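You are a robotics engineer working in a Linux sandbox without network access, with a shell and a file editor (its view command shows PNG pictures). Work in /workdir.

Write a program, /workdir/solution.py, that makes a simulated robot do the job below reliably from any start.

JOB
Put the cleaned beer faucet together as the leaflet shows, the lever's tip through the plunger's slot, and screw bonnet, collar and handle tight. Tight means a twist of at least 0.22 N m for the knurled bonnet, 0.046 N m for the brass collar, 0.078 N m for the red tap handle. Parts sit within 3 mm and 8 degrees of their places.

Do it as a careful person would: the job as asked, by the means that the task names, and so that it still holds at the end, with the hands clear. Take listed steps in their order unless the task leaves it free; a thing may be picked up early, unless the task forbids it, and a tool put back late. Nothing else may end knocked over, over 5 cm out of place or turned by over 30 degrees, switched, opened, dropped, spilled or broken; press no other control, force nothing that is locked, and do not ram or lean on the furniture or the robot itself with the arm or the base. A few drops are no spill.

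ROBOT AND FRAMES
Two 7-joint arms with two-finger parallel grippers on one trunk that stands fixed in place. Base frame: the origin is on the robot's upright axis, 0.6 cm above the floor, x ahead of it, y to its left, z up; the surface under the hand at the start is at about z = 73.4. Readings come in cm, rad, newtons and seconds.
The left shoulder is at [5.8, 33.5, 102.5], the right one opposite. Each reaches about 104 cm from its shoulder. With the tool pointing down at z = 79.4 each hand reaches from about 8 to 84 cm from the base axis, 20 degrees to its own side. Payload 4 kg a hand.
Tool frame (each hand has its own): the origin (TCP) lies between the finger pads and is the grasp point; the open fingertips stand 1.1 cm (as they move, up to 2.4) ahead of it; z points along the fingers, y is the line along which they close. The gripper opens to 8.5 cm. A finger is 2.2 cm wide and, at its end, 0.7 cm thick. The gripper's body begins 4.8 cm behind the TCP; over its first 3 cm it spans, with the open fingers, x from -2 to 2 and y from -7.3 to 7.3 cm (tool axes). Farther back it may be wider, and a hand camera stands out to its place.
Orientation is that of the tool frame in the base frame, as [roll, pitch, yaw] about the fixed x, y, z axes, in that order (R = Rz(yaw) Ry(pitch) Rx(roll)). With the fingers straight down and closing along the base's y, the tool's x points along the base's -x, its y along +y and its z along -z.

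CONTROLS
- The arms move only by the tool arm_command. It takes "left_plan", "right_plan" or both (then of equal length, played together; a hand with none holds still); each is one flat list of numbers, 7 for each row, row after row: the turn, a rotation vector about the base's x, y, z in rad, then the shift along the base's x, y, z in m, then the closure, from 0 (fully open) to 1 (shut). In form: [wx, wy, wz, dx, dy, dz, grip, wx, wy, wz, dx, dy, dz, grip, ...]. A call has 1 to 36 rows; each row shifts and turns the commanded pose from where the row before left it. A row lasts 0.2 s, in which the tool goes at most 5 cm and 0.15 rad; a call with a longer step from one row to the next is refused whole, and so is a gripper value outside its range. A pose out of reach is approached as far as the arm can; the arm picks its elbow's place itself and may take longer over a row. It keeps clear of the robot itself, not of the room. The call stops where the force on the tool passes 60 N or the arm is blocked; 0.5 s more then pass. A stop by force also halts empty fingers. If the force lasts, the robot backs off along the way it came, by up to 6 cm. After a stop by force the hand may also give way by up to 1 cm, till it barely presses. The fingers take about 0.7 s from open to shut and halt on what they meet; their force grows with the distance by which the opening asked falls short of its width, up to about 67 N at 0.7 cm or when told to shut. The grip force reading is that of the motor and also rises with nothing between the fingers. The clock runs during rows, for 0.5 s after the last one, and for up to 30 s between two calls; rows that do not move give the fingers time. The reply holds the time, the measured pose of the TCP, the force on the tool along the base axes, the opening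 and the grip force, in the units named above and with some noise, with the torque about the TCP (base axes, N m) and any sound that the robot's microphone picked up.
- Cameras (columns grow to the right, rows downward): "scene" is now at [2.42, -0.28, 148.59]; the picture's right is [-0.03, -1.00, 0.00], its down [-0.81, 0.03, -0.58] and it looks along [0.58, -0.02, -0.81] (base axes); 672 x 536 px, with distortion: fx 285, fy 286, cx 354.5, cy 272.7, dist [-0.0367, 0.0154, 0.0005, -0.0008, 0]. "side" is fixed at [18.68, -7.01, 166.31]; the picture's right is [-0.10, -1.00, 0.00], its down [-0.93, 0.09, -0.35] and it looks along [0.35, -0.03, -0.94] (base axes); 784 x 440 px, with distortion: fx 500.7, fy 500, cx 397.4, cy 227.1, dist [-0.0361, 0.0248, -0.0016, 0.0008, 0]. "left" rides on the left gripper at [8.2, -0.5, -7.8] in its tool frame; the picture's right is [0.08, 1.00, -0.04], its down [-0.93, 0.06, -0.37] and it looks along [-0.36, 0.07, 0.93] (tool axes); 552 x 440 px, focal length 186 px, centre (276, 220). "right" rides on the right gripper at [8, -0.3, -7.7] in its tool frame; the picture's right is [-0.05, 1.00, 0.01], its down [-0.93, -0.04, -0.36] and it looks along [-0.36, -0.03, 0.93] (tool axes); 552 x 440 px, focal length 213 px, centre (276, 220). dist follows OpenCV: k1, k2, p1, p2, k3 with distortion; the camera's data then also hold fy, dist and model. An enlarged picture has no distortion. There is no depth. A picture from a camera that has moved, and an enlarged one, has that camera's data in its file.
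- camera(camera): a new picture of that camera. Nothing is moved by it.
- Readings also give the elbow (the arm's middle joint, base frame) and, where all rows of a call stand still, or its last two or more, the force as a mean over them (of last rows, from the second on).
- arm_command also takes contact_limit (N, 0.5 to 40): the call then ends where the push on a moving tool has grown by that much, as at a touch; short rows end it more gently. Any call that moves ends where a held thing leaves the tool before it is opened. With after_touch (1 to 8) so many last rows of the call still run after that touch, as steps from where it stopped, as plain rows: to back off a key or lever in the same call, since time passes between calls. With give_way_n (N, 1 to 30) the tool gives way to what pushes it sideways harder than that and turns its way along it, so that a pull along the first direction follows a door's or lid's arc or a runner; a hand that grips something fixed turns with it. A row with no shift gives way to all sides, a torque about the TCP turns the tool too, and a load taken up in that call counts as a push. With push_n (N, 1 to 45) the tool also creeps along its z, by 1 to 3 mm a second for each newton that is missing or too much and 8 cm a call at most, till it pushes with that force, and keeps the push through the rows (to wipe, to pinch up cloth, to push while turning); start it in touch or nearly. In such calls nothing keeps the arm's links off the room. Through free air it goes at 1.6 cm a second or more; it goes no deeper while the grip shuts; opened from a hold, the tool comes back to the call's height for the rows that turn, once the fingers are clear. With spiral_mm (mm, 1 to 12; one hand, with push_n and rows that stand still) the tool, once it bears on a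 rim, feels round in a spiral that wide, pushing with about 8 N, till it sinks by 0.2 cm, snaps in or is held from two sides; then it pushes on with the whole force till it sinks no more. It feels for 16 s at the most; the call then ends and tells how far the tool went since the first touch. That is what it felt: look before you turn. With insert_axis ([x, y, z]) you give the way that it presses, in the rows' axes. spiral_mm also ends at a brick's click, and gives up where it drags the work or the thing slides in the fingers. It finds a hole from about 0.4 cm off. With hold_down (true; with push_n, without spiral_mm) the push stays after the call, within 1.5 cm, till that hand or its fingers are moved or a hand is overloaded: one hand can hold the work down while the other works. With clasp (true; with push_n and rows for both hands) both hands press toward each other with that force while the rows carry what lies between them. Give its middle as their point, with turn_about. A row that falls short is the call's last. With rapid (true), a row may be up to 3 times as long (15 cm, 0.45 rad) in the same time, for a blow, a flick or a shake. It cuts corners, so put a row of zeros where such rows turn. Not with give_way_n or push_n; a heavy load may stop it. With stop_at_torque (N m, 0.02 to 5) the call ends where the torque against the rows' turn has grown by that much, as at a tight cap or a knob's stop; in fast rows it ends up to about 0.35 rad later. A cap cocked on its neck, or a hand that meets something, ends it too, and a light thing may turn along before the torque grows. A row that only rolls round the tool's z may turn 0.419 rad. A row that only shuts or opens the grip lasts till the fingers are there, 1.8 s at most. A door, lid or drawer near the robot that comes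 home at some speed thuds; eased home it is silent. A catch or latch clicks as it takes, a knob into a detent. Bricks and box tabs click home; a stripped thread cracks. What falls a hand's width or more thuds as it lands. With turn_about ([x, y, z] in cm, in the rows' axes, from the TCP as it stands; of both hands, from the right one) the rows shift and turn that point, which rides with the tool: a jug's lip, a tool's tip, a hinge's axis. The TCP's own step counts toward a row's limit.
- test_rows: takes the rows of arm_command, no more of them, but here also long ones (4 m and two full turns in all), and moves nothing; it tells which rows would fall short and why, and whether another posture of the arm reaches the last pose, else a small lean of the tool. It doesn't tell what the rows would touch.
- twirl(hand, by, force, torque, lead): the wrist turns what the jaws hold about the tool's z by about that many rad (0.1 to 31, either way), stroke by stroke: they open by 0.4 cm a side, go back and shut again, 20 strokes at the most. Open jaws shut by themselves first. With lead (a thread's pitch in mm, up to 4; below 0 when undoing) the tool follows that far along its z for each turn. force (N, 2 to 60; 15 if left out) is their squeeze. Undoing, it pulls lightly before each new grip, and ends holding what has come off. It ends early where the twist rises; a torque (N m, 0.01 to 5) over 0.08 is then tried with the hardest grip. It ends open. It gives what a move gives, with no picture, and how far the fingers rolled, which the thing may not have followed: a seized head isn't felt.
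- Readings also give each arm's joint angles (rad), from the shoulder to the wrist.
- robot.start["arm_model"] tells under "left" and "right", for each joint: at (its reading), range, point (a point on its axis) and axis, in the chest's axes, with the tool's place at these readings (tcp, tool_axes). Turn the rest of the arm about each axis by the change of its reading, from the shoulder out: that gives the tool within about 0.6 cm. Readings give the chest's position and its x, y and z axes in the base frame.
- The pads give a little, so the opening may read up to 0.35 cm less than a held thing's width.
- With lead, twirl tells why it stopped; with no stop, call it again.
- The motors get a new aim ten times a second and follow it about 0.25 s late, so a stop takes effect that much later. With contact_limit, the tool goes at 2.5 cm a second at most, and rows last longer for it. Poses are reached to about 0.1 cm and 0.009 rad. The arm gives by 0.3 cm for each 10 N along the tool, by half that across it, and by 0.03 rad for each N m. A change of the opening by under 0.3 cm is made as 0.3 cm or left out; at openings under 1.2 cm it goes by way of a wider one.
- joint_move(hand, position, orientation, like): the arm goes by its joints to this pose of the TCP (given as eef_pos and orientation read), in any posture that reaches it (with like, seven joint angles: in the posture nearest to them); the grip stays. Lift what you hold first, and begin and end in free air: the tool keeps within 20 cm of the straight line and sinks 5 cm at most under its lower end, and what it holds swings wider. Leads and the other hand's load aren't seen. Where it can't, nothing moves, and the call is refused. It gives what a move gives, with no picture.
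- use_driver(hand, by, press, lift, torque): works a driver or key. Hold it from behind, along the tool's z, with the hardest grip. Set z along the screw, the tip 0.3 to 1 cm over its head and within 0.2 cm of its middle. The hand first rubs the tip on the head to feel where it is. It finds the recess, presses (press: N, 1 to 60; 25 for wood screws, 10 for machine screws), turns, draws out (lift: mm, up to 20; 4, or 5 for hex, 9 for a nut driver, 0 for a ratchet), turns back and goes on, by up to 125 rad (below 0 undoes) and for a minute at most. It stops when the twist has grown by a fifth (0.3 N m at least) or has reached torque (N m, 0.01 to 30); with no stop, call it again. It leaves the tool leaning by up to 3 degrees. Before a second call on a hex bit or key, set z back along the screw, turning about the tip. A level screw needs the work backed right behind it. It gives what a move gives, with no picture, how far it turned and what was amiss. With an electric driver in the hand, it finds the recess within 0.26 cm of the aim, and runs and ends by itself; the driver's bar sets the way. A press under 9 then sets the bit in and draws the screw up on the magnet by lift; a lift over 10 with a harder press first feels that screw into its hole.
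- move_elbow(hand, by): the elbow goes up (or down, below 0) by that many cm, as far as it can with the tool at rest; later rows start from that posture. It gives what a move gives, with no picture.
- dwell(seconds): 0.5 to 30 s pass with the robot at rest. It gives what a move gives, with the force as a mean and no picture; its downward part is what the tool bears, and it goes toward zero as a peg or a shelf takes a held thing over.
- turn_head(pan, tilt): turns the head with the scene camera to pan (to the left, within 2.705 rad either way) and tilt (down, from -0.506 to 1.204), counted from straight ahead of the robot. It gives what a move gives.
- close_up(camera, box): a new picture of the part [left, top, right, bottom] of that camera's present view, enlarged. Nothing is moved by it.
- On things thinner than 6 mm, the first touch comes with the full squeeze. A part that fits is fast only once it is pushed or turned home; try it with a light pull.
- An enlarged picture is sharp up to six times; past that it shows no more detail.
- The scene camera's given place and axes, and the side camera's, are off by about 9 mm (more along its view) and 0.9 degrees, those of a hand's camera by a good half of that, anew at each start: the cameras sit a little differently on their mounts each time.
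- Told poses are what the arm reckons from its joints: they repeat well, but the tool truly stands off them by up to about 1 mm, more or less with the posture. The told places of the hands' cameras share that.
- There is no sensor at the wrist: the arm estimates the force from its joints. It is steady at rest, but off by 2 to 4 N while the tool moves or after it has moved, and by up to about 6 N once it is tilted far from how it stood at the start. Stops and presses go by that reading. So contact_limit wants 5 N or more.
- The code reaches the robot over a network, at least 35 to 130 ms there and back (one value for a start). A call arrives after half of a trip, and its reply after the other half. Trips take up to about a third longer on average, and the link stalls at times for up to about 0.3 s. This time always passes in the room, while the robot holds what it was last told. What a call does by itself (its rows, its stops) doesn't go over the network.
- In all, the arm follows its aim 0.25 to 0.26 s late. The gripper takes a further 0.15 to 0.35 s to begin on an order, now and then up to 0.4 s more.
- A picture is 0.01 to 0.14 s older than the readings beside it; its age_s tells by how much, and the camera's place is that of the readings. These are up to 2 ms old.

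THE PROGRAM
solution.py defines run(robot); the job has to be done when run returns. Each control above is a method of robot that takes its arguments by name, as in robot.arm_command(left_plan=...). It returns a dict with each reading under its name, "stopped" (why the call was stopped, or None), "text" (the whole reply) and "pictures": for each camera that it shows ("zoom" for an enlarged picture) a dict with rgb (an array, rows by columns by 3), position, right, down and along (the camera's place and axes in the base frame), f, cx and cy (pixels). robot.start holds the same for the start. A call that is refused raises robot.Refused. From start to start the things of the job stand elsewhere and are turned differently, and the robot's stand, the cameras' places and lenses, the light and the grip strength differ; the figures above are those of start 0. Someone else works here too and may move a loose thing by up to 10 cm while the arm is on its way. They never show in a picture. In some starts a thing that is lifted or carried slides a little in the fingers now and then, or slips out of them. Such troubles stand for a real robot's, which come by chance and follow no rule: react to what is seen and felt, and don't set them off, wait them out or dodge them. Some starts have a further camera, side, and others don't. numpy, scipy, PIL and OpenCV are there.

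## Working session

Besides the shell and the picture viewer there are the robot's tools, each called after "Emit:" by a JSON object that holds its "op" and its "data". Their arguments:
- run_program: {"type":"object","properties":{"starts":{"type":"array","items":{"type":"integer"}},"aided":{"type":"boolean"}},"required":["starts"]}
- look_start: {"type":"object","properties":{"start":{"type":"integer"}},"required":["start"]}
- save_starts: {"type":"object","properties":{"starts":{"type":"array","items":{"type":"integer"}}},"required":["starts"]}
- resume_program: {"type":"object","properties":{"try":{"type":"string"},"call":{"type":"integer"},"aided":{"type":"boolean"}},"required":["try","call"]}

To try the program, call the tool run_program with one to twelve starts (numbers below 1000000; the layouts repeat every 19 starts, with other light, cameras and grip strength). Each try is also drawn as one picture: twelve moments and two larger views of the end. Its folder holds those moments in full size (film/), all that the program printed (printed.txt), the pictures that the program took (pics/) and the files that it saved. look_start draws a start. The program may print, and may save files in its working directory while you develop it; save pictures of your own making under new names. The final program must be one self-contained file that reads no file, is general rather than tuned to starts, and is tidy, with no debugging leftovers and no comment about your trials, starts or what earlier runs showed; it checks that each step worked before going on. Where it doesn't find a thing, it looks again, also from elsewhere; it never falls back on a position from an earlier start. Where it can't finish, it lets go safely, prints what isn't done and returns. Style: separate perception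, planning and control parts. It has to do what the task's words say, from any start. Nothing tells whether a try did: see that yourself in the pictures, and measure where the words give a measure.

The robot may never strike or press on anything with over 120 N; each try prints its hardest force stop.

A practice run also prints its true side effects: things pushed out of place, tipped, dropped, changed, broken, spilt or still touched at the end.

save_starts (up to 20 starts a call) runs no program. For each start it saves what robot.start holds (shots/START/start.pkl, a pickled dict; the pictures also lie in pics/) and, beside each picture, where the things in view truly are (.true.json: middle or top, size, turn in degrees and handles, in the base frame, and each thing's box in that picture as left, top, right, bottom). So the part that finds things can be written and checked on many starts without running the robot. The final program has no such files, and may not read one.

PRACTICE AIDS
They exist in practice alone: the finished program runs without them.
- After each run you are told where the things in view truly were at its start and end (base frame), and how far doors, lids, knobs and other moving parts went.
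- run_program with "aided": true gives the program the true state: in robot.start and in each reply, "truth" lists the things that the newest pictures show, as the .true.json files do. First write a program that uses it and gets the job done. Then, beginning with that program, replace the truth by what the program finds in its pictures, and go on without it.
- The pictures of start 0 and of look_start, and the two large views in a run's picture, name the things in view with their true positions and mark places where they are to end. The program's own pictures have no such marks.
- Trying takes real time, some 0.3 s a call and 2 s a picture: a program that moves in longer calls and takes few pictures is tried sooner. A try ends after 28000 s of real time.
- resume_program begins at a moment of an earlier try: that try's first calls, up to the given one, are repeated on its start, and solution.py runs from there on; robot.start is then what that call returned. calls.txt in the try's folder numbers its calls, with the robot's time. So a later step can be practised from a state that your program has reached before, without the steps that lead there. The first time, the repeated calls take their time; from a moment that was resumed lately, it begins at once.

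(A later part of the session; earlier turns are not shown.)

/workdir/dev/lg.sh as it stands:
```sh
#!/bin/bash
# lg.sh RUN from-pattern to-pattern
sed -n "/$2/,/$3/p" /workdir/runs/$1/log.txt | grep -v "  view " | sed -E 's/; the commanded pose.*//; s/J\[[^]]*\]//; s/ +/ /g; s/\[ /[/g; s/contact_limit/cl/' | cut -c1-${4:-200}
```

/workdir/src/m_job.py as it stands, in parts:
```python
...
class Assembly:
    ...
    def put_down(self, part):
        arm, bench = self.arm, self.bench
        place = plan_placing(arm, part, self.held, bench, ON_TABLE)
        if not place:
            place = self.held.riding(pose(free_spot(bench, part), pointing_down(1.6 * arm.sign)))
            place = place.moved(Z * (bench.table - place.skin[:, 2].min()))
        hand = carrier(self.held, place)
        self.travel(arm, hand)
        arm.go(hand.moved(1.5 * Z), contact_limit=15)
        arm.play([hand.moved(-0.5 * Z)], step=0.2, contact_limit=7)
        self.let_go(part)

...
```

```bash
cd /workdir && cat dev/hooks.py dev/e14.py; cat dev/fitlib.py dev/util.py dev/m.py; ls runs | tail -12
```

```text
import pickle, time, traceback
np.set_printoptions(precision=3, suppress=True, linewidth=260)
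_LOG=open('log.txt','w'); _print=print
def print(*a): _print(*a,file=_LOG,flush=True); _print(*a)
def note(*a): _print('   ',*a,file=_LOG,flush=True)
KEPT=[]; TAG=['']; TRUTH={}; NCALL=[0]
SKIP=('t:','left_','right_','chest','head pan','left joints','right joints')
def truth_in(r):
    for t in r.get('truth',[]) or []: TRUTH[t['name']]=t
def trace(arm, r, a):
    truth_in(r)
    extra=' | '.join(l for l in r['text'].split('\n') if not l.startswith(SKIP))
    opts={k:(np.round(v,3).tolist() if not isinstance(v,(str,bool)) else v) for k,v in a.items() if not k.endswith('_plan') and k!='hand'}
    plan=a.get(arm.side+'_plan'); d=''
    if plan: P=np.reshape(plan,(-1,7)); d='n%d d%s'%(len(P),np.round(P[:,3:6].sum(0)*100,2))
    s=arm._split(arm.pose,np.pi-arm.joints[6])
    _print(f"  [{r['t']:.1f}] {arm.side[0]} {d} {opts or ''} p{np.round(arm.position,2)} lean{np.round(s[:2],3)} yaw{s[3]:.3f} f{np.round(arm.force,1)} w{arm.width} g{r[arm.side+'_gripper_force']} {'J'+str(np.round(arm.joints,1)) if not plan or len(P)>9 else ''} {extra}",file=_LOG,flush=True)
def keep(arm, view, picture):
    d={k:v for k,v in picture.items() if k!='rgb'}
    KEPT.append(dict(pic=d,tag=TAG[0],side=arm.side if arm else 'scene',p=arm.position if arm else None,R=arm.axes if arm else None,w=arm.width if arm else None,hand=(view.hand.position,view.hand.axes) if arm else None,e=view.mount.error.copy(),truth=dict(TRUTH),state=snapshot()))
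    view.number=len(KEPT)-1; note('view',view.number,arm.side if arm else 'head')
JOB=[None]
def pack(b): return (b.position.tolist(),b.axes.tolist(),float(b.scale))
def snapshot():
    j=JOB[0]
    if not j or not j.bench: return None
    b=j.bench
    return dict(faucet=pack(b.faucet),table=float(b.table),stands={k:pack(v) for k,v in b.stands.items()},loose={k.name:pack(v) for k,v in b.parts.items()},fitted=[k.name for k in b.fitted],mounts=[a.mount.error.tolist() for a in j.arms]+[j.head.mount.error.tolist()],held=pack(j.held) if getattr(j,'held',None) else None)
def dump(): pickle.dump(KEPT,open('kept.pkl','wb')); note('cpu',time.process_time())
def tag(t): TAG[0]=t; _print('##',t,'cpu %.0f'%time.process_time(),file=_LOG,flush=True)
def show(name,b):
    t=TRUTH.get(name); P={p.name:p for p in PARTS}.get(name)
    err=' ERR%s'%np.round(b.at(Z*P.height/2)-t['centre'],2) if t and P else ''
    note('FIT',name,b.position,'x',np.round(b.axes[:,0],2),'z',b.axis,'s%.3f sup%.2f'%(b.scale,b.support),*[np.round(x,2) for x in getattr(b,'detail',())],err); return b
def true(name):
    t=TRUTH.get(name); note('TRUE',name,t and (t['centre'],t['yaw'],t['tilt'],t['foot_top_z'])); return t
_run=run
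def run(robot):
    try: truth_in(robot.start); _run(robot)
    except Exception: print(traceback.format_exc()[-700:])
    finally: dump()
import sys,pickle; sys.path.insert(0,'/workdir/dev')
import glob
for _f in sorted(glob.glob('/workdir/src/[a-z]_*.py')): exec(compile(open(_f).read(),_f,'exec'))
from util import montage, load
np.set_printoptions(precision=3, suppress=True, linewidth=200)
def overlay(view,bodies,screens=(),k=1,gap=4.0,crop=None):
    im=cv2.resize(view.rgb,None,fx=k,fy=k,interpolation=cv2.INTER_CUBIC)
    allp=[]
    for b in bodies:
        t=Trace(b,view,4,[x for x in list(bodies)+list(screens) if x is not b],gap)
        if not len(t.local): continue
        o,w=t.nearest_edges(2)
        for p,oo,ww in zip(t.pixels,o,w):
            q=(p+.5)*k-.5; allp.append(q)
            im[int(round(q[1])),int(round(q[0]))]=(0,255,0) if abs(oo)<1.2 and ww>.2 else (255,0,255)
            if k>1: cv2.circle(im,(int(round(q[0]*16)),int(round(q[1]*16))),12,(0,255,0) if abs(oo)<1.2 and ww>.2 else (255,0,255),-1,cv2.LINE_AA,4)
    if crop and allp:
        allp=np.array(allp); a=np.maximum(allp.min(0)-crop,0).astype(int); b=(allp.max(0)+crop).astype(int); im=im[a[1]:b[1],a[0]:b[0]]
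    return im
def genfit(make,x0,sig,spreads=(8,5,3,2,1.5,1.5),verbose=True):
    """make(x)-> list of (body,view,error,screens). Slow generic fit, shape may depend on x."""
    from scipy.spatial import cKDTree
    x=np.array(x0,float); sig=np.array(sig,float)
    for sp in spreads:
        items=make(x); tr=[]
        for b,v,e,sc in items:
            v.mount.error=e; t=Trace(b,v,int(2*sp+2),sc); tr.append((t,)+t.nearest_edges(sp))
        J=[]
        for i in range(len(x)):
            h=sig[i]*1e-3; x2=x.copy(); x2[i]+=h; col=[]
            for (b,v,e,sc),(t,o,w),(b0,_,e0,_) in zip(make(x2),tr,items):
                loc=t.local
                if b.solids is not b0.solids and len(loc):
                    v.mount.error=e0
                    if not hasattr(t,'idx'):
                        t.eye=b0.local(v.eye); t.sp=5*v.pixel_size(b0.position)
                        t.raw=[s.origin+s.edges((t.eye-s.origin)@s.axes,t.sp)[0]@s.axes.T for s in b0.solids if s.drawn]
                        t.idx=cKDTree(np.vstack(t.raw)).query(loc)[1]
                    raw=[]
                    for s,s0,r0 in zip([s for s in b.solids if s.drawn],[s for s in b0.solids if s.drawn],t.raw):
                        same=np.array_equal(s.origin,s0.origin) and (np.array_equal(s.profile,s0.profile) if hasattr(s,'profile') else np.array_equal(s.corners,s0.corners))
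                        r=r0 if same else s.origin+s.edges((t.eye-s.origin)@s.axes,t.sp)[0]@s.axes.T
                        raw.append(r if r.shape==r0.shape and np.abs(r-r0).max(initial=0)<50*h else r0)
                    loc=np.vstack(raw)[t.idx]
                col.append(((v.project(b.at(loc),e)-t.pixels)*t.normals).sum(1)/1e-3)
            J.append(np.concatenate(col))
        J=np.array(J).T; o=np.concatenate([a[1] for a in tr]); w=np.concatenate([a[2] for a in tr])
        d=np.zeros(len(x)); z=(x-x0)/sig
        for it in range(8):
            r=o-J@d; ww=w/(1+(r/(sp*.4))**2)**2*.1
            H=J.T@(J*ww[:,None])+np.eye(len(x)); d=np.linalg.solve(H,J.T@(ww*o)-z)
        x=x+d*sig; r=o-J@d
        if verbose: print(sp,'n',len(o),'inl',round(float((w*(abs(r)<1.2)).mean()),3),'rms',round(float(np.sqrt((ww*r*r).sum()/ww.sum())),3))
    for b,v,e,sc in make(x): v.mount.error=e
    return x,np.sqrt(np.diag(np.linalg.inv(H)))*sig
def kept(run):
    """views of a run, matched to the saved pictures"""
    import json
    from PIL import Image
    d=glob.glob(f'/workdir/runs/{run}')[0]; K=pickle.load(open(d+'/kept.pkl','rb'))
    files=sorted(glob.glob(d+'/pics/*.png'),key=lambda f:int(f.split('/')[-1].split('_')[0]))
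    meta=[json.load(open(f[:-4]+'.json')) for f in files]; out=[]; used=set()
    for i,k in enumerate(K):
        for j,(f,m) in enumerate(zip(files,meta)):
            if j not in used and m['f']==k['pic']['f'] and m['cx']==k['pic']['cx'] and m['cy']==k['pic']['cy'] and np.allclose(m['position'],k['pic']['position']) and m.get('age_s')==k['pic'].get('age_s'):
                used.add(j); mt=Mount(); mt.error=k['e']; v=View(dict(k['pic'],rgb=np.array(Image.open(f).convert('RGB'))),mt)
                v.k=k; v.tag=k['tag']; v.side=k['side']; v.width=k['w']; v.file=f; v.number=i; v.truth=k['truth']; out.append(v)
                if k['side']!='scene': v.hand=Body(gripper(round(k['w'],1)),*(k.get('hand') or (k['p'],k['R'])))
                break
    return out
QUIET=[False]
def note(*a):
    if not QUIET[0]: print('   ',*a)
def show(name,b): note('FIT',name,b.position,'x',np.round(b.axes[:,0],2),'z',b.axis,'s%.3f sup%.2f'%(b.scale,b.support),*[np.round(x,2) for x in getattr(b,'detail',())]); return b
NAMED={p.name:p for p in PARTS}
def bench_of(v):
    s=v.k['state']; b=Bench(Body(FAUCET,*s['faucet'])); b.table=s['table']
    b.stands={k:Body(dict(board=BOARD,rest=REST,leaflet=LEAFLET)[k],*x) for k,x in s['stands'].items()}
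    b.parts={NAMED[k]:Body(NAMED[k].solids,*x) for k,x in s['loose'].items()}; b.fitted={NAMED[k] for k in s['fitted']}
    if isinstance(s['fitted'],dict): b.parts.update({NAMED[k]:b.goal(NAMED[k],x) for k,x in s['fitted'].items()})
    return b
def part_of(v): return NAMED[v.tag.split(' ',1)[1]]
def held_of(v): return Body(part_of(v).solids,*v.k['state']['held']) if v.k['state']['held'] else None
import json, numpy as np
from PIL import Image
def load(p):
    d=json.load(open(p+'.json')); 
    for k in ('position','right','down','along'): d[k]=np.array(d[k],float)
    d['rgb']=np.array(Image.open(p+'.png').convert('RGB')); return d
def ray(c,u,v):
    d=c['along']+c['right']*(u-c['cx'])/c['f']+c['down']*(v-c['cy'])/c.get('fy',c['f']); return c['position'],d/np.linalg.norm(d)
def tri(rays):
    A=np.zeros((3,3));b=np.zeros(3)
    for o,d in rays:
        M=np.eye(3)-np.outer(d,d);A+=M;b+=M@o
    p=np.linalg.solve(A,b); return p,[round(float(np.linalg.norm(np.cross(p-o,d))),3) for o,d in rays]
def montage(files,out,cols=3,scale=1.0,label=True):
    from PIL import ImageDraw
    ims=[Image.open(f).convert('RGB') if isinstance(f,str) else Image.fromarray(f) for f in files]
    w=max(i.width for i in ims);h=max(i.height for i in ims)
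    w=int(w*scale);h=int(h*scale)
    W=Image.new('RGB',(w*min(cols,len(ims)),h*((len(ims)+cols-1)//cols)))
    for i,m in enumerate(ims):
        m=m.resize((int(m.width*scale),int(m.height*scale)),Image.LANCZOS)
        if label: 
            t=files[i].split('/')[-1][:-4] if isinstance(files[i],str) else str(i)
            if isinstance(label,list): t=str(label[i])
            d=ImageDraw.Draw(m); d.rectangle([0,0,6*len(t)+4,12],fill=(0,0,0)); d.text((2,0),t,fill=(255,255,0))
        W.paste(m,(w*(i%cols),h*(i//cols)))
    W.save(out)
import sys,glob; sys.path.insert(0,'/workdir/dev')
from util import montage
# usage: m.py run cols scale ids...
run=glob.glob(f'/workdir/runs/{sys.argv[1]}*')[0]
fs=[]
for i in sys.argv[4:]:
    if '-' in i and i[0].isdigit():
        a,b=map(int,i.split('-')); fs+=[f for f in sorted(glob.glob(run+'/pics/*.png'),key=lambda f:int(f.split('/')[-1].split('_')[0])) if a<=int(f.split('/')[-1].split('_')[0])<=b]
    elif i.isdigit(): fs+=sorted(glob.glob(run+f'/pics/{int(i):03d}_*.png'))
    else: fs+=sorted(glob.glob(run+'/'+i))
montage(fs,'/workdir/tmp/m.png',int(sys.argv[2]),float(sys.argv[3])); print(len(fs))
018_start8
019_start11
019_start13
019_start16
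019_start8
020_start11
020_start13
020_start8
021_start16
021_start22
021_start33
021_start8
```

```bash
cd /workdir && grep -n "^##\|^Setback" runs/021_start8/log.txt | head -60; dev/lg.sh 021_start8 "## stock" "## insert valve" 190 | head -70
```

```text
5:## survey cpu 0
11:## fingers cpu 9
21:## fingers cpu 10
29:## faucet cpu 11
39:## stock cpu 14
61:## pick valve plunger cpu 34
74:Setback with the valve plunger: the right hand fell short of its goal.
75:## recover valve plunger cpu 34
83:## stock cpu 34
107:## pick valve plunger cpu 52
120:Setback with the valve plunger: the right hand fell short of its goal.
121:## recover valve plunger cpu 53
129:## stock cpu 53
153:## pick valve plunger cpu 72
168:## insert valve plunger cpu 72
195:## pick ball lever cpu 73
219:## insert ball lever cpu 75
299:## pick black ball washer cpu 76
317:## insert black ball washer cpu 78
346:## pick blue friction washer cpu 79
367:## insert blue friction washer cpu 82
395:## pick knurled bonnet cpu 83
396:Setback with the knurled bonnet: there is no way to take the knurled bonnet.
397:## recover knurled bonnet cpu 83
405:## stock cpu 83
421:## pick knurled bonnet cpu 104
422:Setback with the knurled bonnet: there is no way to take the knurled bonnet.
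423:## recover knurled bonnet cpu 104
427:## stock cpu 104
443:## pick knurled bonnet cpu 126
444:Setback with the knurled bonnet: there is no way to take the knurled bonnet.
445:## recover knurled bonnet cpu 126
449:## stock cpu 126
463:## search knurled bonnet cpu 147
469:## pick knurled bonnet cpu 148
470:Setback with the knurled bonnet: there is no way to take the knurled bonnet.
471:## recover knurled bonnet cpu 148
475:## stock cpu 148
489:## search knurled bonnet cpu 170
501:## pick knurled bonnet cpu 173
509:Setback with the knurled bonnet: there is no way to take the knurled bonnet.
510:## recover knurled bonnet cpu 175
518:## stock cpu 175
532:## search knurled bonnet cpu 197
541:## pick knurled bonnet cpu 199
549:Setback with the knurled bonnet: there is no way to take the knurled bonnet.
550:## recover knurled bonnet cpu 200
558:## stock cpu 201
574:## pick knurled bonnet cpu 223
575:Setback with the knurled bonnet: there is no way to take the knurled bonnet.
576:## recover knurled bonnet cpu 223
580:## stock cpu 223
596:## pick knurled bonnet cpu 246
597:Setback with the knurled bonnet: there is no way to take the knurled bonnet.
## stock cpu 14
 FIT board [56.797 33.599 73.79 ] x [0.15 -0.99 0. ] z [0. 0. 1.] s1.054 sup0.64 
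 FIT rest [78.202 -12.967 73.79 ] x [-0.18 -0.98 0. ] z [0. 0. 1.] s1.054 sup0.73 
 FIT leaflet [72.627 17.531 73.79 ] x [0.1 -1. 0. ] z [0. 0. 1.] s0.971 sup0.77 
 FIT board [56.787 33.593 73.79 ] x [0.15 -0.99 0. ] z [0. 0. 1.] s1.054 sup0.59 
 FIT red tap handle [57.545 38.288 74.633] x [1. 0. 0.] z [0. 0. 1.] s1.054 sup0.88 0.88 0.54 [0.81 0.46 0.4 ] ERR[0.04 -0.01 -0.03]
 FIT red tap handle [56.681 37.688 75.561] x [0.04 0.03 -1. ] z [0.817 0.574 0.051] s1.054 sup0.49 0.49 0.63 [0.77 0.39 0.33] ERR[2.65 1.82 -3.12]
 FIT knurled bonnet [62.764 40.655 75.357] x [-0. 0. -1.] z [-0.636 0.772 0. ] s1.054 sup1.00 1.0 0.73 [0.75 0.6 0.5 ] ERR[9.11 1.27 -0.44]
 FIT knurled bonnet [62.198 40.223 76.2 ] x [-0. 0. -1.] z [-0.631 0.776 0. ] s1.054 sup1.00 1.0 0.77 [0.87 0.68 0.57] ERR[8.55 0.84 0.4 ]
 FIT ball lever [61.766 29.193 74.633] x [1. 0. 0.] z [0. 0. 1.] s1.054 sup0.90 0.9 1.0 [0.62 0.64 0.58] ERR[0.27 0.09 -0.21]
 FIT ball lever [60.209 28.411 74.844] x [0.15 -0.99 0. ] z [0. 0. 1.] s1.054 sup0.60 0.6 1.0 [0.57 0.59 0.55] ERR[-1.29 -0.69 0. ]
 FIT blue friction washer [54.044 33.28 75.687] x [0.15 -0.99 0. ] z [0. 0. 1.] s1.054 sup1.14 1.14 0.91 [0.39 0.6 0.81] ERR[0.04 -0.02 0.04]
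 FIT blue friction washer [54.793 33.771 74.633] x [1. 0. 0.] z [0. 0. 1.] s1.054 sup0.90 0.9 0.96 [0.39 0.63 0.86] ERR[0.79 0.47 -1.01]
 FIT black ball washer [54.676 27.449 75.687] x [0.15 -0.99 0. ] z [0. 0. 1.] s1.054 sup1.06 1.06 1.0 [0.38 0.4 0.39] ERR[0.08 -0.05 0.05]
 FIT black ball washer [55.433 27.86 74.633] x [1. 0. 0.] z [0. 0. 1.] s1.054 sup0.91 0.91 1.0 [0.39 0.4 0.4 ] ERR[0.83 0.36 -1. ]
 FIT brass collar [66.262 30.836 74.785] x [-0. 0. -1.] z [-0.458 0.889 0. ] s1.054 sup0.96 0.96 0.66 [0.92 0.84 0.69] ERR[5.82 -3.6 -0.32]
 FIT brass collar [65.735 31.751 74.785] x [0. -0. -1.] z [0.457 -0.889 0. ] s1.054 sup0.94 0.94 0.65 [0.96 0.89 0.74] ERR[5.78 -3.62 -0.32]
 FIT valve plunger [78.559 -10.687 76.382] x [-0. -0. -1.] z [-0.182 -0.983 0. ] s1.054 sup0.88 0.88 0.71 [0.78 0.64 0.47] ERR[-0.04 0.05 0.08]
 FIT valve plunger [79.918 -10.997 75.052] x [-0.02 -0.07 -1. ] z [-0.259 -0.963 0.077] s1.054 sup0.69 0.69 0.78 [0.76 0.62 0.42] ERR[1.06 -0.19 -0.99]
## pick valve plunger cpu 34
 plan valve plunger seats 0.9717069513506341 right [-0.013 -0.069 0. -1.753]
 [84.7] r n17 d[37.34 41.22 -11.7 ] p[77.27 -16.79 88.43] lean[-0.008 -0.093] yaw-1.757 f[0.6 -1.3 -2. ] w3.0 g0.1 
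 FIT valve plunger [78.573 -10.732 76.382] x [-0. -0. -1.] z [-0.187 -0.982 0. ] s1.054 sup0.59 0.59 0.58 [0.69 0.57 0.39] ERR[-0.05 0.01 0.08]
 FIT valve plunger [78.568 -10.761 76.307] x [0. 0. -1.] z [-0.187 -0.982 -0.002] s1.054 sup0.55 0.55 0.59 [0.69 0.57 0.39] ERR[-0.05 -0.02 -0. ]
 [88.4] r n3 d[-0.02 -0.04 -6.39] {'cl': 12} p[77.21 -16.84 82.08] lean[-0.012 -0.065] yaw-1.758 f[1.1 -0.2 -0.5] w3.0 g0.1 
 FIT valve plunger [78.513 -10.68 76.382] x [-0. -0. -1.] z [-0.173 -0.985 0. ] s1.054 sup0.65 0.65 0.66 [0.7 0.55 0.33] ERR[-0.06 0.05 0.08]
 FIT valve plunger [78.511 -10.692 76.363] x [0. 0. -1.] z [-0.173 -0.985 -0.002] s1.054 sup0.60 0.6 0.67 [0.7 0.56 0.33] ERR[-0.06 0.04 0.06]
 roll -10.0 0.7886174278316249
 [90.1] r n11 d[0.26 -0.01 -4.2 ] {'cl': 10} p[77.21 -16.88 81.67] lean[-0.006 -0.008] yaw-1.756 f[0.5 0.4 -0.4] w3.0 g0.0 right hand out of reach, approached as far as the arm can: row 2 (r
 [91.2] r n9 d[0.37 0.05 -3.96] {'cl': 10} p[77.13 -16.89 81.2 ] lean[0.004 -0.001] yaw-1.756 f[0.8 -0.5 -0.3] w3.0 g0.0 right hand out of reach, approached as far as the arm can: row 2 (row
Setback with the valve plunger: the right hand fell short of its goal.
## recover valve plunger cpu 34
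 [92.4] r n3 d[0. 0. 0.] p[77.12 -16.89 81.2 ] lean[0.004 -0.001] yaw-1.756 f[0.8 -0.5 -0.2] w3.0 g0.0 
 [93.9] r n4 d[-0.01 0. 4.2 ] p[77.09 -16.88 85.35] lean[0.023 -0.07 ] yaw-1.748 f[1.5 -0.7 -0.5] w3.0 g0.1 
 [94.8] r n1 d[-0.03 0.01 2.92] p[77.08 -16.95 88.23] lean[0.024 -0.086] yaw-1.747 f[-0.7 -1.8 0.4] w3.0 g0.0 
 [98.7] r n16 d[-37.09 -41.12 11.68] p[39.94 -58.03 99.94] lean[0.004 0.002] yaw-2.200 f[0.3 0.4 -0.9] w3.0 g0.1 
## stock cpu 34
 FIT board [56.806 33.595 73.79 ] x [0.15 -0.99 0. ] z [0. 0. 1.] s1.054 sup0.63 
 FIT rest [78.203 -12.967 73.79 ] x [-0.18 -0.98 0. ] z [0. 0. 1.] s1.054 sup0.74 
 FIT leaflet [72.627 17.533 73.79 ] x [0.1 -1. 0. ] z [0. 0. 1.] s0.971 sup0.77 
 FIT board [56.783 33.593 73.79 ] x [0.15 -0.99 0. ] z [0. 0. 1.] s1.054 sup0.58 
 FIT red tap handle [57.542 38.288 74.633] x [1. 0. 0.] z [0. 0. 1.] s1.054 sup0.90 0.9 0.54 [0.81 0.46 0.4 ] ERR[0.04 -0.01 -0.03]
 FIT red tap handle [56.679 37.691 75.561] x [0.04 0.03 -1. ] z [0.817 0.574 0.051] s1.054 sup0.48 0.48 0.62 [0.76 0.39 0.34] ERR[2.64 1.83 -3.12]
 FIT knurled bonnet [62.762 40.655 75.357] x [-0. 0. -1.] z [-0.635 0.773 0. ] s1.054 sup1.00 1.0 0.73 [0.77 0.61 0.5 ] ERR[9.11 1.27 -0.44]
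 FIT knurled bonnet [61.043 42.295 75.357] x [0. -0. -1.] z [0.634 -0.773 0. ] s1.054 sup1.00 1.0 0.76 [0.72 0.52 0.43] ERR[8.89 1.08 -0.44]
 FIT ball lever [61.762 29.19 74.633] x [1. 0. 0.] z [0. 0. 1.] s1.054 sup0.87 0.87 1.0 [0.63 0.64 0.58] ERR[0.26 0.09 -0.21]
 FIT ball lever [60.441 28.523 74.844] x [0.15 -0.99 0. ] z [0. 0. 1.] s1.054 sup0.65 0.65 1.0 [0.56 0.57 0.53] ERR[-1.06 -0.58 0. ]
 FIT blue friction washer [54.043 33.277 75.687] x [0.15 -0.99 0. ] z [0. 0. 1.] s1.054 sup1.11 1.11 0.91 [0.39 0.6 0.82] ERR[0.04 -0.02 0.04]
 FIT blue friction washer [54.791 33.767 74.633] x [1. 0. 0.] z [0. 0. 1.] s1.054 sup0.90 0.9 0.97 [0.4 0.63 0.86] ERR[0.79 0.47 -1.01]
 FIT black ball washer [54.674 27.449 75.687] x [0.15 -0.99 0. ] z [0. 0. 1.] s1.054 sup1.07 1.07 1.0 [0.38 0.4 0.39] ERR[0.07 -0.05 0.05]
 FIT black ball washer [55.431 27.859 74.633] x [1. 0. 0.] z [0. 0. 1.] s1.054 sup0.91 0.91 1.0 [0.39 0.4 0.4 ] ERR[0.83 0.36 -1. ]
 FIT brass collar [66.259 30.835 74.785] x [-0. 0. -1.] z [-0.458 0.889 0. ] s1.054 sup0.95 0.95 0.65 [0.89 0.82 0.67] ERR[5.82 -3.6 -0.32]
 FIT brass collar [65.732 31.749 74.785] x [0. -0. -1.] z [0.459 -0.889 0. ] s1.054 sup0.94 0.94 0.64 [0.92 0.85 0.72] ERR[5.77 -3.62 -0.32]
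 FIT valve plunger [78.561 -10.686 76.382] x [-0. -0. -1.] z [-0.182 -0.983 0. ] s1.054 sup0.90 0.9 0.71 [0.77 0.64 0.47] ERR[-0.04 0.05 0.08]
 FIT valve plunger [79.919 -10.998 75.052] x [-0.02 -0.07 -1. ] z [-0.259 -0.963 0.077] s1.054 sup0.68 0.68 0.78 [0.76 0.62 0.42] ERR[1.06 -0.19 -0.99]
 FIT valve plunger [78.561 -10.686 76.382] x [-0. -0. -1.] z [-0.182 -0.983 0. ] s1.054 sup0.90 0.9 0.71 [0.77 0.64 0.47] ERR[-0.04 0.05 0.08]
 TRUE valve plunger ([78.0, -14.0, 76.3], -100.0, 0, [75.4, 77.3])
## pick valve plunger cpu 52
 plan valve plunger seats 1.3721863017717277 right [-0.013 -0.069 0. -1.754]
 [121.7] r n17 d[37.34 41.22 -11.7 ] p[77.29 -16.76 88.12] lean[-0.007 -0.096] yaw-1.751 f[1.5 -2.6 0.2] w3.0 g0.1 
 FIT valve plunger [78.573 -10.692 76.382] x [-0. -0. -1.] z [-0.187 -0.982 0. ] s1.054 sup0.62 0.62 0.59 [0.69 0.57 0.4 ] ERR[-0.05 0.05 0.08]
 FIT valve plunger [78.571 -10.718 76.315] x [0. 0. -1.] z [-0.187 -0.982 -0.002] s1.054 sup0.54 0.54 0.61 [0.69 0.57 0.39] ERR[-0.05 0.02 0.01]
 [125.4] r n3 d[-0.02 0. -6.39] {'cl': 12} p[77.32 -16.75 81.76] lean[-0.016 -0.07 ] yaw-1.749 f[-0.4 -3.1 1.1] w3.0 g0.0 
 FIT valve plunger [78.481 -10.694 76.382] x [-0. -0. -1.] z [-0.173 -0.985 0. ] s1.054 sup0.66 0.66 0.66 [0.7 0.55 0.33] ERR[-0.09 0.04 0.08]
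 FIT valve plunger [78.478 -10.728 76.334] x [0. 0. -1.] z [-0.173 -0.985 -0.002] s1.054 sup0.57 0.57 0.69 [0.7 0.55 0.32] ERR[-0.1 0. 0.03]
 roll -10.0 0.7833565714063293
 [127.2] r n11 d[0.22 -0.06 -4.2 ] {'cl': 10} p[77.26 -16.81 81.45] lean[0. -0.009] yaw-1.749 f[-0.6 -0.6 0.1] w3.0 g0.0 right hand out of reach, approached as far as the arm can: row 2 (row
 [128.4] r n9 d[0.28 -0.03 -3.74] {'cl': 10} p[77.12 -16.89 80.97] lean[-0. -0.002] yaw-1.749 f[1.1 -2.9 0.9] w3.0 g0.1 right hand out of reach, approached as far as the arm can: row 2 (row 
Setback with the valve plunger: the right hand fell short of its goal.
## recover valve plunger cpu 53
```

```bash
cd /workdir && sed -n '463,470p;489,509p' runs/021_start8/log.txt | sed -E 's/; the commanded pose.*//; s/J\[[^]]*\]//; s/ +/ /g; s/\[ /[/g' | cut -c1-190; grep -n "^##\|^Setback" runs/021_start16/log.txt | sed -n '14,60p' | tr '\n' ';'
```

```text
## search knurled bonnet cpu 147
 view 76 head
 FIT knurled bonnet [76.01 -15.925 76.01 ] x [0. 0. -1.] z [0.196 0.981 0. ] s1.054 sup0.59 0.59 1.0 [1.15 1.17 1.08] ERR[23.34 -55.06 0.21]
 FIT knurled bonnet [76.493 -13.611 76.01 ] x [-0. -0. -1.] z [-0.201 -0.98 0. ] s1.054 sup0.52 0.52 1.0 [1.21 1.23 1.12] ERR[23.36 -55.07 0.21]
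 FIT knurled bonnet [76.01 -15.925 76.01 ] x [0. 0. -1.] z [0.196 0.981 0. ] s1.054 sup0.59 0.59 1.0 [1.15 1.17 1.08] ERR[23.34 -55.06 0.21]
 TRUE knurled bonnet ([52.9, 40.3, 75.8], -178.0, 0, [74.6, 77.0])
## pick knurled bonnet cpu 148
Setback with the knurled bonnet: there is no way to take the knurled bonnet.
## search knurled bonnet cpu 170
 view 83 head
 FIT knurled bonnet [76.01 -15.924 76.01 ] x [0. 0. -1.] z [0.195 0.981 0. ] s1.054 sup0.58 0.58 1.0 [1.15 1.18 1.08] ERR[23.34 -55.06 0.21]
 FIT knurled bonnet [76.495 -13.611 76.01 ] x [-0. -0. -1.] z [-0.202 -0.979 0. ] s1.054 sup0.48 0.48 1.0 [1.2 1.22 1.11] ERR[23.36 -55.07 0.21]
 view 84 head
 FIT knurled bonnet [78.713 9.3 75.357] x [0. -0. -1.] z [0.104 -0.995 0. ] s1.054 sup0.52 0.52 0.75 [0.86 0.67 0.63] ERR[25.94 -32.18 -0.44]
 FIT knurled bonnet [86.676 16.216 76.156] x [-1. 0. -0.] z [0. 0. -1.] s1.054 sup0.48 0.48 1.0 [0.81 0.8 0.73] ERR[33.78 -24.08 -0.83]
 view 85 head
 FIT knurled bonnet [73.482 13.028 73.79 ] x [1. 0. 0.] z [0. 0. 1.] s1.054 sup0.70 0.7 1.0 [0.49 0.47 0.46] ERR[20.58 -27.27 -0.83]
 FIT knurled bonnet [72.617 9.187 75.357] x [-0. 0. -1.] z [-0.104 0.995 0. ] s1.054 sup0.55 0.55 1.0 [0.84 0.77 0.66] ERR[19.59 -29.94 -0.44]
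 FIT knurled bonnet [73.482 13.028 73.79 ] x [1. 0. 0.] z [0. 0. 1.] s1.054 sup0.70 0.7 1.0 [0.49 0.47 0.46] ERR[20.58 -27.27 -0.83]
 TRUE knurled bonnet ([52.9, 40.3, 75.8], -178.0, 0, [74.6, 77.0])
## pick knurled bonnet cpu 173
 plan knurled bonnet seats 0.3531428601274542 left [0. 0. 0. 3.142]
 [474.7] l n17 d[33.48 -44.97 -8.11] p[73.62 12.96 91.78] lean[-0.012 -0.044] yaw3.141 f[1.5 0.1 0.6] w4.14 g0.0 
 view 86 left
 FIT knurled bonnet [74.647 13.742 73.79 ] x [1. 0. 0.] z [0. 0. 1.] s1.054 sup0.28 0.28 1.0 [0.4 0.4 0.37] ERR[21.75 -26.56 -0.83]
 FIT knurled bonnet [74.593 12.701 73.79 ] x [1. 0. 0.] z [0. 0. 1.] s1.054 sup0.27 0.27 1.0 [0.3 0.31 0.34] ERR[21.69 -27.6 -0.83]
 FIT knurled bonnet [78.141 17.971 75.357] x [0. -0. -1.] z [0.181 -0.984 0. ] s1.054 sup0.45 0.45 0.67 [1.01 0.82 0.74] ERR[25.45 -23.49 -0.44]
 FIT knurled bonnet [75.7 13.544 75.357] x [-0. -0. -1.] z [-0.984 -0.179 0. ] s1.054 sup0.41 0.41 1.0 [0.38 0.38 0.35] ERR[21.64 -26.97 -0.44]
Setback with the knurled bonnet: there is no way to take the knurled bonnet.
240:## pick knurled bonnet cpu 44;254:Setback with the knurled bonnet: there is no way to take the knurled bonnet.;255:## recover knurled bonnet cpu 46;264:## stock cpu 47;280:## pick knurled bonnet cpu 68;296:## insert knurled bonnet cpu 69;325:## tighten knurled bonnet cpu 70;353:Setback with the knurled bonnet: it isn't seen on its thread.;354:## recover knurled bonnet cpu 71;365:## tighten knurled bonnet cpu 72;429:Setback with the knurled bonnet: it doesn't screw down.;430:## recover knurled bonnet cpu 74;440:## tighten knurled bonnet cpu 75;503:Setback with the knurled bonnet: it doesn't screw down.;504:## recover knurled bonnet cpu 77;514:## tighten knurled bonnet cpu 78;541:## pick brass collar cpu 79;558:## insert brass collar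 cpu 80;586:## tighten brass collar cpu 81;623:## pick red tap handle cpu 83;638:## insert red tap handle cpu 84;664:## tighten red tap handle cpu 85;
```

```bash
cd /workdir && sed -n '240,254p;325,429p' runs/021_start16/log.txt | grep -v "  view " | sed -E 's/; the commanded pose.*//; s/J\[[^]]*\]//; s/ +/ /g; s/\[ /[/g; s/contact_limit/cl/' | cut -c1-230 | head -90
```

```text
## pick knurled bonnet cpu 44
 plan knurled bonnet seats 4.266940681863128 left [-0.849 -0.201 0. 1.804]
 [190.6] r n1 d[0.01 -0.01 0.23] p[59.73 -21.83 91.88] lean[0.002 -0.002] yaw-1.808 f[-1.6 0.5 -0.6] w2.91 g0.0 
 [193.5] r n12 d[-19.74 -36.18 8.08] p[40.05 -57.96 99.9 ] lean[0.001 -0.002] yaw-2.198 f[-0.4 -0.1 -0.3] w2.91 g0.0 
 [197.6] l n17 d[35.21 -46.12 -8.14] p[75.24 12.03 91.96] lean[-0.85 -0.205] yaw1.804 f[-1. -0.1 -1. ] w3.9 g0.1 
 FIT red tap handle [71.367 9.291 75.266] x [1. 0. 0.] z [0. 0. 1.] s0.992 sup0.00 0.0 0.0 [1.4 1.38 1.33] ERR[1.07 -0.51 -0.04]
 FIT red tap handle [69.255 8.235 75.266] x [1. 0. 0.] z [0. 0. 1.] s0.992 sup0.00 0.0 0.09 [1.04 1.03 0.99] ERR[-1.04 -1.56 -0.04]
 FIT red tap handle [71.828 10.808 76.14 ] x [-0.05 -0.01 -1. ] z [-0.968 -0.246 0.051] s0.992 sup0.08 0.44 0.09 [0.99 0.98 0.95] ERR[-2.34 0.03 -2.95]
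 FIT red tap handle [70.287 11.124 76.14 ] x [-0.05 -0.02 -1. ] z [-0.903 -0.426 0.051] s0.992 sup0.00 0.01 0.08 [1. 1. 0.96] ERR[-3.62 -0.38 -2.95]
 FIT knurled bonnet [74.151 9.002 75.947] x [-0. 0. -1.] z [-0.35 0.937 0. ] s0.992 sup0.09 0.09 1.0 [1.19 0.92 0.75] ERR[10.46 3.15 -0.45]
 FIT knurled bonnet [74.42 8.066 75.947] x [-0. 0. -1.] z [-0.321 0.947 0. ] s0.992 sup0.08 0.08 1.0 [1.18 0.92 0.75] ERR[10.76 2.22 -0.45]
 FIT knurled bonnet [72.486 9.056 76.741] x [-0. -0. -1.] z [-0.953 -0.302 0. ] s0.992 sup0.69 0.69 1.0 [0.96 0.95 0.92] ERR[8.12 1.82 0.34]
 FIT knurled bonnet [72.781 8.023 76.741] x [-0. -0. -1.] z [-0.961 -0.277 0. ] s0.992 sup0.46 0.46 1.0 [1.56 1.55 1.48] ERR[8.41 0.81 0.34]
Setback with the knurled bonnet: there is no way to take the knurled bonnet.
## tighten knurled bonnet cpu 70
 [267.5] r n3 d[-0. 0.01 0.86] p[59.71 -21.72 91.84] lean[0.003 -0.004] yaw-1.810 f[-1.4 1.3 0.1] w3.97 g0.0 
 FIT faucet [59.731 -21.814 82.241] x [-0.24 -0.97 0. ] z [0. 0. 1.] s0.992 sup0.86 
 FIT knurled bonnet [59.733 -21.818 83.92 ] x [-0.24 -0.97 0. ] z [0.001 0.002 1. ] s0.992 sup0.82 0.82 0.85 [0.94 0.81 0.67] ERR[-0.07 -0.02 0.03]
 FIT knurled bonnet [59.733 -21.818 83.92 ] x [-0.24 -0.97 0. ] z [0.001 0.002 1. ] s0.992 sup0.82 0.82 0.85 [0.94 0.81 0.67] ERR[-0.07 -0.02 0.03]
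 along knurled bonnet 1.6916148910261013
 TRUE knurled bonnet ([59.8, -21.8, 85.0], 63.0, 0, [83.9, 86.1])
 [270.8] r n12 d[0. -0.01 -5.29] {'cl': 10} p[59.75 -21.75 86.58] lean[0.003 -0.004] yaw-1.810 f[-2.1 -0.3 0.1] w3.97 g0.0 
 [271.8] r n2 d[0.02 -0.04 -0.02] p[59.75 -21.75 86.59] lean[0.003 -0.004] yaw-1.810 f[-2.1 -0.2 0.2] w3.97 g0.1 
 [272.7] r n2 d[0. -0.03 0.01] p[59.76 -21.84 86.61] lean[0.003 -0.004] yaw-1.810 f[-2. -0.1 -0.2] w3.97 g0.1 
 [353.4] r {'by': 31, 'force': 15, 'torque': 0.65, 'lead': 1.5} p[59.69 -21.96 86.34] lean[-0.01 0.007] yaw-5.273 f[0.5 0.6 -0.5] w4.48 g0.0 fingers rolled: 16.546 | strokes: 8 | stopped: the twist at the wrist rose to the torque 
 FIT faucet [59.755 -21.833 82.279] x [-0.24 -0.97 0. ] z [0. 0. 1.] s0.992 sup0.62 
 FIT knurled bonnet [59.751 -21.821 83.513] x [-0.24 -0.97 0.01] z [-0. 0.005 1. ] s0.992 sup0.85 0.85 0.76 [0.92 0.79 0.58] ERR[-0.05 -0.02 0.03]
 FIT knurled bonnet [59.745 -21.835 83.602] x [-0.24 -0.97 -0.01] z [-0.007 -0.008 1. ] s0.992 sup0.67 0.67 0.78 [0.99 0.82 0.6 ] ERR[-0.06 -0.04 0.12]
 along knurled bonnet 1.2430998268404447
 TRUE knurled bonnet ([59.8, -21.8, 84.6], 178.0, 0, [83.5, 85.7])
 [359.5] r n26 d[0.07 0.13 -0.04] {'cl': 10} p[59.66 -21.71 86.3 ] lean[-0.002 0.001] yaw-1.814 f[-1.2 0.4 -0.8] w4.48 g0.1 
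 [360.4] r n2 d[0.03 -0.03 0. ] p[59.65 -21.69 86.3 ] lean[-0.002 0.001] yaw-1.815 f[-1.3 0.3 -0.8] w4.48 g0.0 
 [361.4] r n2 d[0.03 -0.03 0. ] p[59.75 -21.79 86.3 ] lean[-0.002 0.001] yaw-1.815 f[-1.6 0. -0.8] w4.48 g0.2 
 [400.7] r {'by': 31, 'force': 15, 'torque': 0.65, 'lead': 1.5} p[57.12 -21.49 86.56] lean[0. 0.014] yaw-6.544 f[-0.3 -0.2 0.8] w0.0 g20.8 fingers rolled: 4.992 | strokes: 4 | stopped: the grip shut on nothing
 FIT faucet [59.747 -21.804 82.242] x [-0.24 -0.97 0. ] z [0. 0. 1.] s0.992 sup0.74 
 FIT knurled bonnet [59.744 -21.803 85.958] x [-0.25 -0.97 -0. ] z [-0.002 0. 1. ] s0.992 sup0.21 0.21 0.96 [2.19 2.06 1.96] ERR[-0.06 -0. 2.47]
 FIT knurled bonnet [59.747 -21.804 83.483] x [-0.25 -0.97 0. ] z [0. 0. 1.] s0.992 sup0.00 0.0 0 0 ERR[-0.05 -0. -0. ]
 along knurled bonnet None
 TRUE knurled bonnet ([59.8, -21.8, 84.6], 176.0, 0, [83.5, 85.7])
Setback with the knurled bonnet: it isn't seen on its thread.
## recover knurled bonnet cpu 71
 [402.8] r n3 d[0. 0. 0.] p[57.12 -21.5 86.56] lean[0. 0.014] yaw-6.544 f[-0.3 -0.3 0.8] w4.0 g0.1 
 [404.1] r n4 d[0. -0.01 4.2 ] p[57.11 -21.48 90.8 ] lean[0. 0.014] yaw-6.542 f[-0.4 -0.5 -0.1] w4.0 g0.2 
 [411.9] r n36 d[2.55 -0.3 1.09] p[59.63 -21.89 91.91] lean[-0.003 -0.001] yaw-1.737 f[-0.7 -0.2 -1.4] w4.0 g0.1 
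 [412.8] r n2 d[0.07 -0.01 -0. ] p[59.63 -21.77 91.9 ] lean[-0.003 -0.001] yaw-1.604 f[-2. -0.9 -0.5] w4.0 g0.1 
 FIT faucet [59.768 -21.819 82.195] x [-0.24 -0.97 0. ] z [0. 0. 1.] s0.992 sup0.74 
 FIT knurled bonnet [59.769 -21.824 83.527] x [-0.25 -0.97 0. ] z [0.003 0.001 1. ] s0.992 sup0.86 0.86 0.85 [0.91 0.79 0.67] ERR[-0.03 -0.02 0.04]
 FIT knurled bonnet [59.769 -21.824 83.527] x [-0.25 -0.97 0. ] z [0.003 0.001 1. ] s0.992 sup0.86 0.86 0.85 [0.91 0.79 0.67] ERR[-0.03 -0.02 0.04]
 along knurled bonnet 1.3418610865440452
 TRUE knurled bonnet ([59.8, -21.8, 84.6], 176.0, 0, [83.5, 85.7])
## tighten knurled bonnet cpu 72
 [414.5] r n4 d[0.02 -0.02 -0.05] p[59.6 -21.85 91.8 ] lean[-0.005 -0.003] yaw-1.814 f[-1.6 -1.5 -0.5] w4.0 g0.1 
 FIT faucet [59.751 -21.82 82.239] x [-0.24 -0.97 0. ] z [0. 0. 1.] s0.992 sup0.82 
 FIT knurled bonnet [59.754 -21.824 83.571] x [-0.25 -0.97 0. ] z [0.001 0. 1. ] s0.992 sup0.84 0.84 0.86 [0.91 0.79 0.66] ERR[-0.04 -0.02 0.09]
 FIT knurled bonnet [59.754 -21.824 83.571] x [-0.25 -0.97 0. ] z [0.001 0. 1. ] s0.992 sup0.84 0.84 0.86 [0.91 0.79 0.66] ERR[-0.04 -0.02 0.09]
 along knurled bonnet 1.3423556006888941
 TRUE knurled bonnet ([59.8, -21.8, 84.6], 176.0, 0, [83.5, 85.7])
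 [418.0] r n13 d[-0.02 -0. -5.55] {'cl': 10} p[59.68 -21.8 86.26] lean[-0.004 -0.001] yaw-1.812 f[-0.8 0. 0.1] w4.0 g0.1 
 [418.9] r n2 d[0.03 0.02 0. ] p[59.7 -21.8 86.29] lean[-0.005 -0.003] yaw-1.812 f[-0.8 -0.1 0.1] w4.0 g0.1 
 [435.3] r {'by': 31, 'force': 15, 'torque': 0.65, 'lead': 1.5} p[59.85 -21.8 86.32] lean[0.004 -0.002] yaw-3.065 f[-2. -0. 0.3] w4.48 g0.1 fingers rolled: 1.012 | strokes: 2 | stopped: the twist at the wrist rose to the torque as
 FIT faucet [59.711 -21.797 82.168] x [-0.24 -0.97 0. ] z [0. 0. 1.] s0.992 sup0.71 
 FIT knurled bonnet [59.718 -21.813 83.495] x [-0.25 -0.97 -0. ] z [0.003 -0.002 1. ] s0.992 sup0.85 0.85 0.94 [0.99 0.82 0.65] ERR[-0.08 -0.02 0.01]
 FIT knurled bonnet [59.718 -21.813 83.495] x [-0.25 -0.97 -0. ] z [0.003 -0.002 1. ] s0.992 sup0.85 0.85 0.94 [0.99 0.82 0.65] ERR[-0.08 -0.02 0.01]
 along knurled bonnet 1.336496442399776
 TRUE knurled bonnet ([59.8, -21.8, 84.6], 175.0, 0, [83.5, 85.7])
 [438.2] r n10 d[-0.14 0. -0.13] {'cl': 10} p[59.71 -21.78 86.25] lean[-0.001 -0.003] yaw-1.812 f[-1.3 -0.5 -0.7] w4.48 g0.0 
 [439.1] r n2 d[-0. 0.02 -0.04] p[59.71 -21.78 86.23] lean[-0. -0.002] yaw-1.814 f[-1.4 -0.6 -0.7] w4.48 g0.1 
 [488.8] r {'by': 31, 'force': 15, 'torque': 0.65, 'lead': 1.5} p[59.85 -21.64 86.46] lean[0.007 -0.001] yaw-2.186 f[-1.6 -1.1 -0.4] w4.45 g0.0 fingers rolled: 5.48 | strokes: 6 | stopped: the twist at the wrist rose to the torque
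 FIT faucet [59.69 -21.862 82.081] x [-0.24 -0.97 0. ] z [0. 0. 1.] s0.992 sup0.81 
 FIT knurled bonnet [59.707 -21.864 83.468] x [-0.25 -0.97 0. ] z [0.003 -0.001 1. ] s0.992 sup0.82 0.82 0.71 [0.97 0.83 0.58] ERR[-0.09 -0.06 -0.02]
 FIT knurled bonnet [59.699 -21.873 83.437] x [-0.25 -0.97 -0. ] z [0.002 -0.004 1. ] s0.992 sup0.81 0.81 0.71 [0.95 0.82 0.57] ERR[-0.1 -0.08 -0.05]
 along knurled bonnet 1.3972414338168657
 TRUE knurled bonnet ([59.8, -21.8, 84.6], 173.0, 0, [83.5, 85.7])
 [490.5] r n4 d[-0.16 -0.22 -0.31] {'cl': 10} p[59.67 -21.86 86.13] lean[0. 0.] yaw-1.819 f[-3.1 -1.4 0.3] w4.45 g0.1 
 [547.4] r {'by': 31, 'force': 15, 'torque': 0.65, 'lead': 1.5} p[59.73 -21.81 86.33] lean[-0. -0.002] yaw-3.507 f[-2.2 -1.2 -0.4] w4.45 g0.0 fingers rolled: 7.802 | strokes: 6 | stopped: the twist at the wrist rose to the torque 
 FIT faucet [59.703 -21.792 82.146] x [-0.24 -0.97 0. ] z [0. 0. 1.] s0.992 sup0.58 
 FIT knurled bonnet [59.702 -21.799 83.483] x [-0.25 -0.97 -0. ] z [0.003 -0.002 1. ] s0.992 sup0.85 0.85 0.99 [0.98 0.86 0.7 ] ERR[-0.1 -0. -0. ]
 FIT knurled bonnet [59.702 -21.799 83.483] x [-0.25 -0.97 -0. ] z [0.003 -0.002 1. ] s0.992 sup0.85 0.85 0.99 [0.98 0.86 0.7 ] ERR[-0.1 -0. -0. ]
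 along knurled bonnet 1.3472798707733598
 TRUE knurled bonnet ([59.8, -21.8, 84.6], 170.0, 0, [83.5, 85.7])
 [551.2] r n14 d[-0.03 0.02 -0.16] {'cl': 10} p[59.75 -21.86 86.18] lean[-0.004 -0.001] yaw-1.814 f[-1.6 0.7 -1.5] w4.45 g0.2 
 [552.1] r n2 d[0.05 0.03 0.01] p[59.74 -21.83 86.2 ] lean[-0.004 -0.001] yaw-1.816 f[-1.7 0.7 -1.4] w4.45 g0.1 
 [567.8] r {'by': 31, 'force': 15, 'torque': 0.65, 'lead': 1.5} p[59.71 -21.98 86.23] lean[-0.002 0.006] yaw-1.796 f[-1.9 -0.6 -2.1] w4.45 g0.0 fingers rolled: 0.82 | strokes: 2 | stopped: the twist at the wrist rose to the torque
 FIT faucet [59.755 -21.834 82.191] x [-0.24 -0.97 0. ] z [0. 0. 1.] s0.992 sup0.78 
 FIT knurled bonnet [59.754 -21.837 83.52 ] x [-0.25 -0.97 0. ] z [0. -0. 1.] s0.992 sup0.83 0.83 0.74 [0.89 0.76 0.52] ERR[-0.05 -0.04 0.03]
 FIT knurled bonnet [59.754 -21.837 83.52 ] x [-0.25 -0.97 0. ] z [0. -0. 1.] s0.992 sup0.83 0.83 0.74 [0.89 0.76 0.52] ERR[-0.05 -0.04 0.03]
 along knurled bonnet 1.339150950132283
 TRUE knurled bonnet ([59.8, -21.8, 84.6], 170.0, 0, [83.5, 85.7])
 [569.1] r n2 d[0.04 0.15 -0.02] {'cl': 10} p[59.82 -21.79 86.22] lean[-0.003 -0.003] yaw-1.814 f[-2. -0.6 -3. ] w4.45 g0.0 
 [570.0] r n2 d[-0.03 0.04 0.01] p[59.81 -21.79 86.23] lean[-0.003 -0.003] yaw-1.814 f[-1.5 -0.5 -2.9] w4.45 g0.0 
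```

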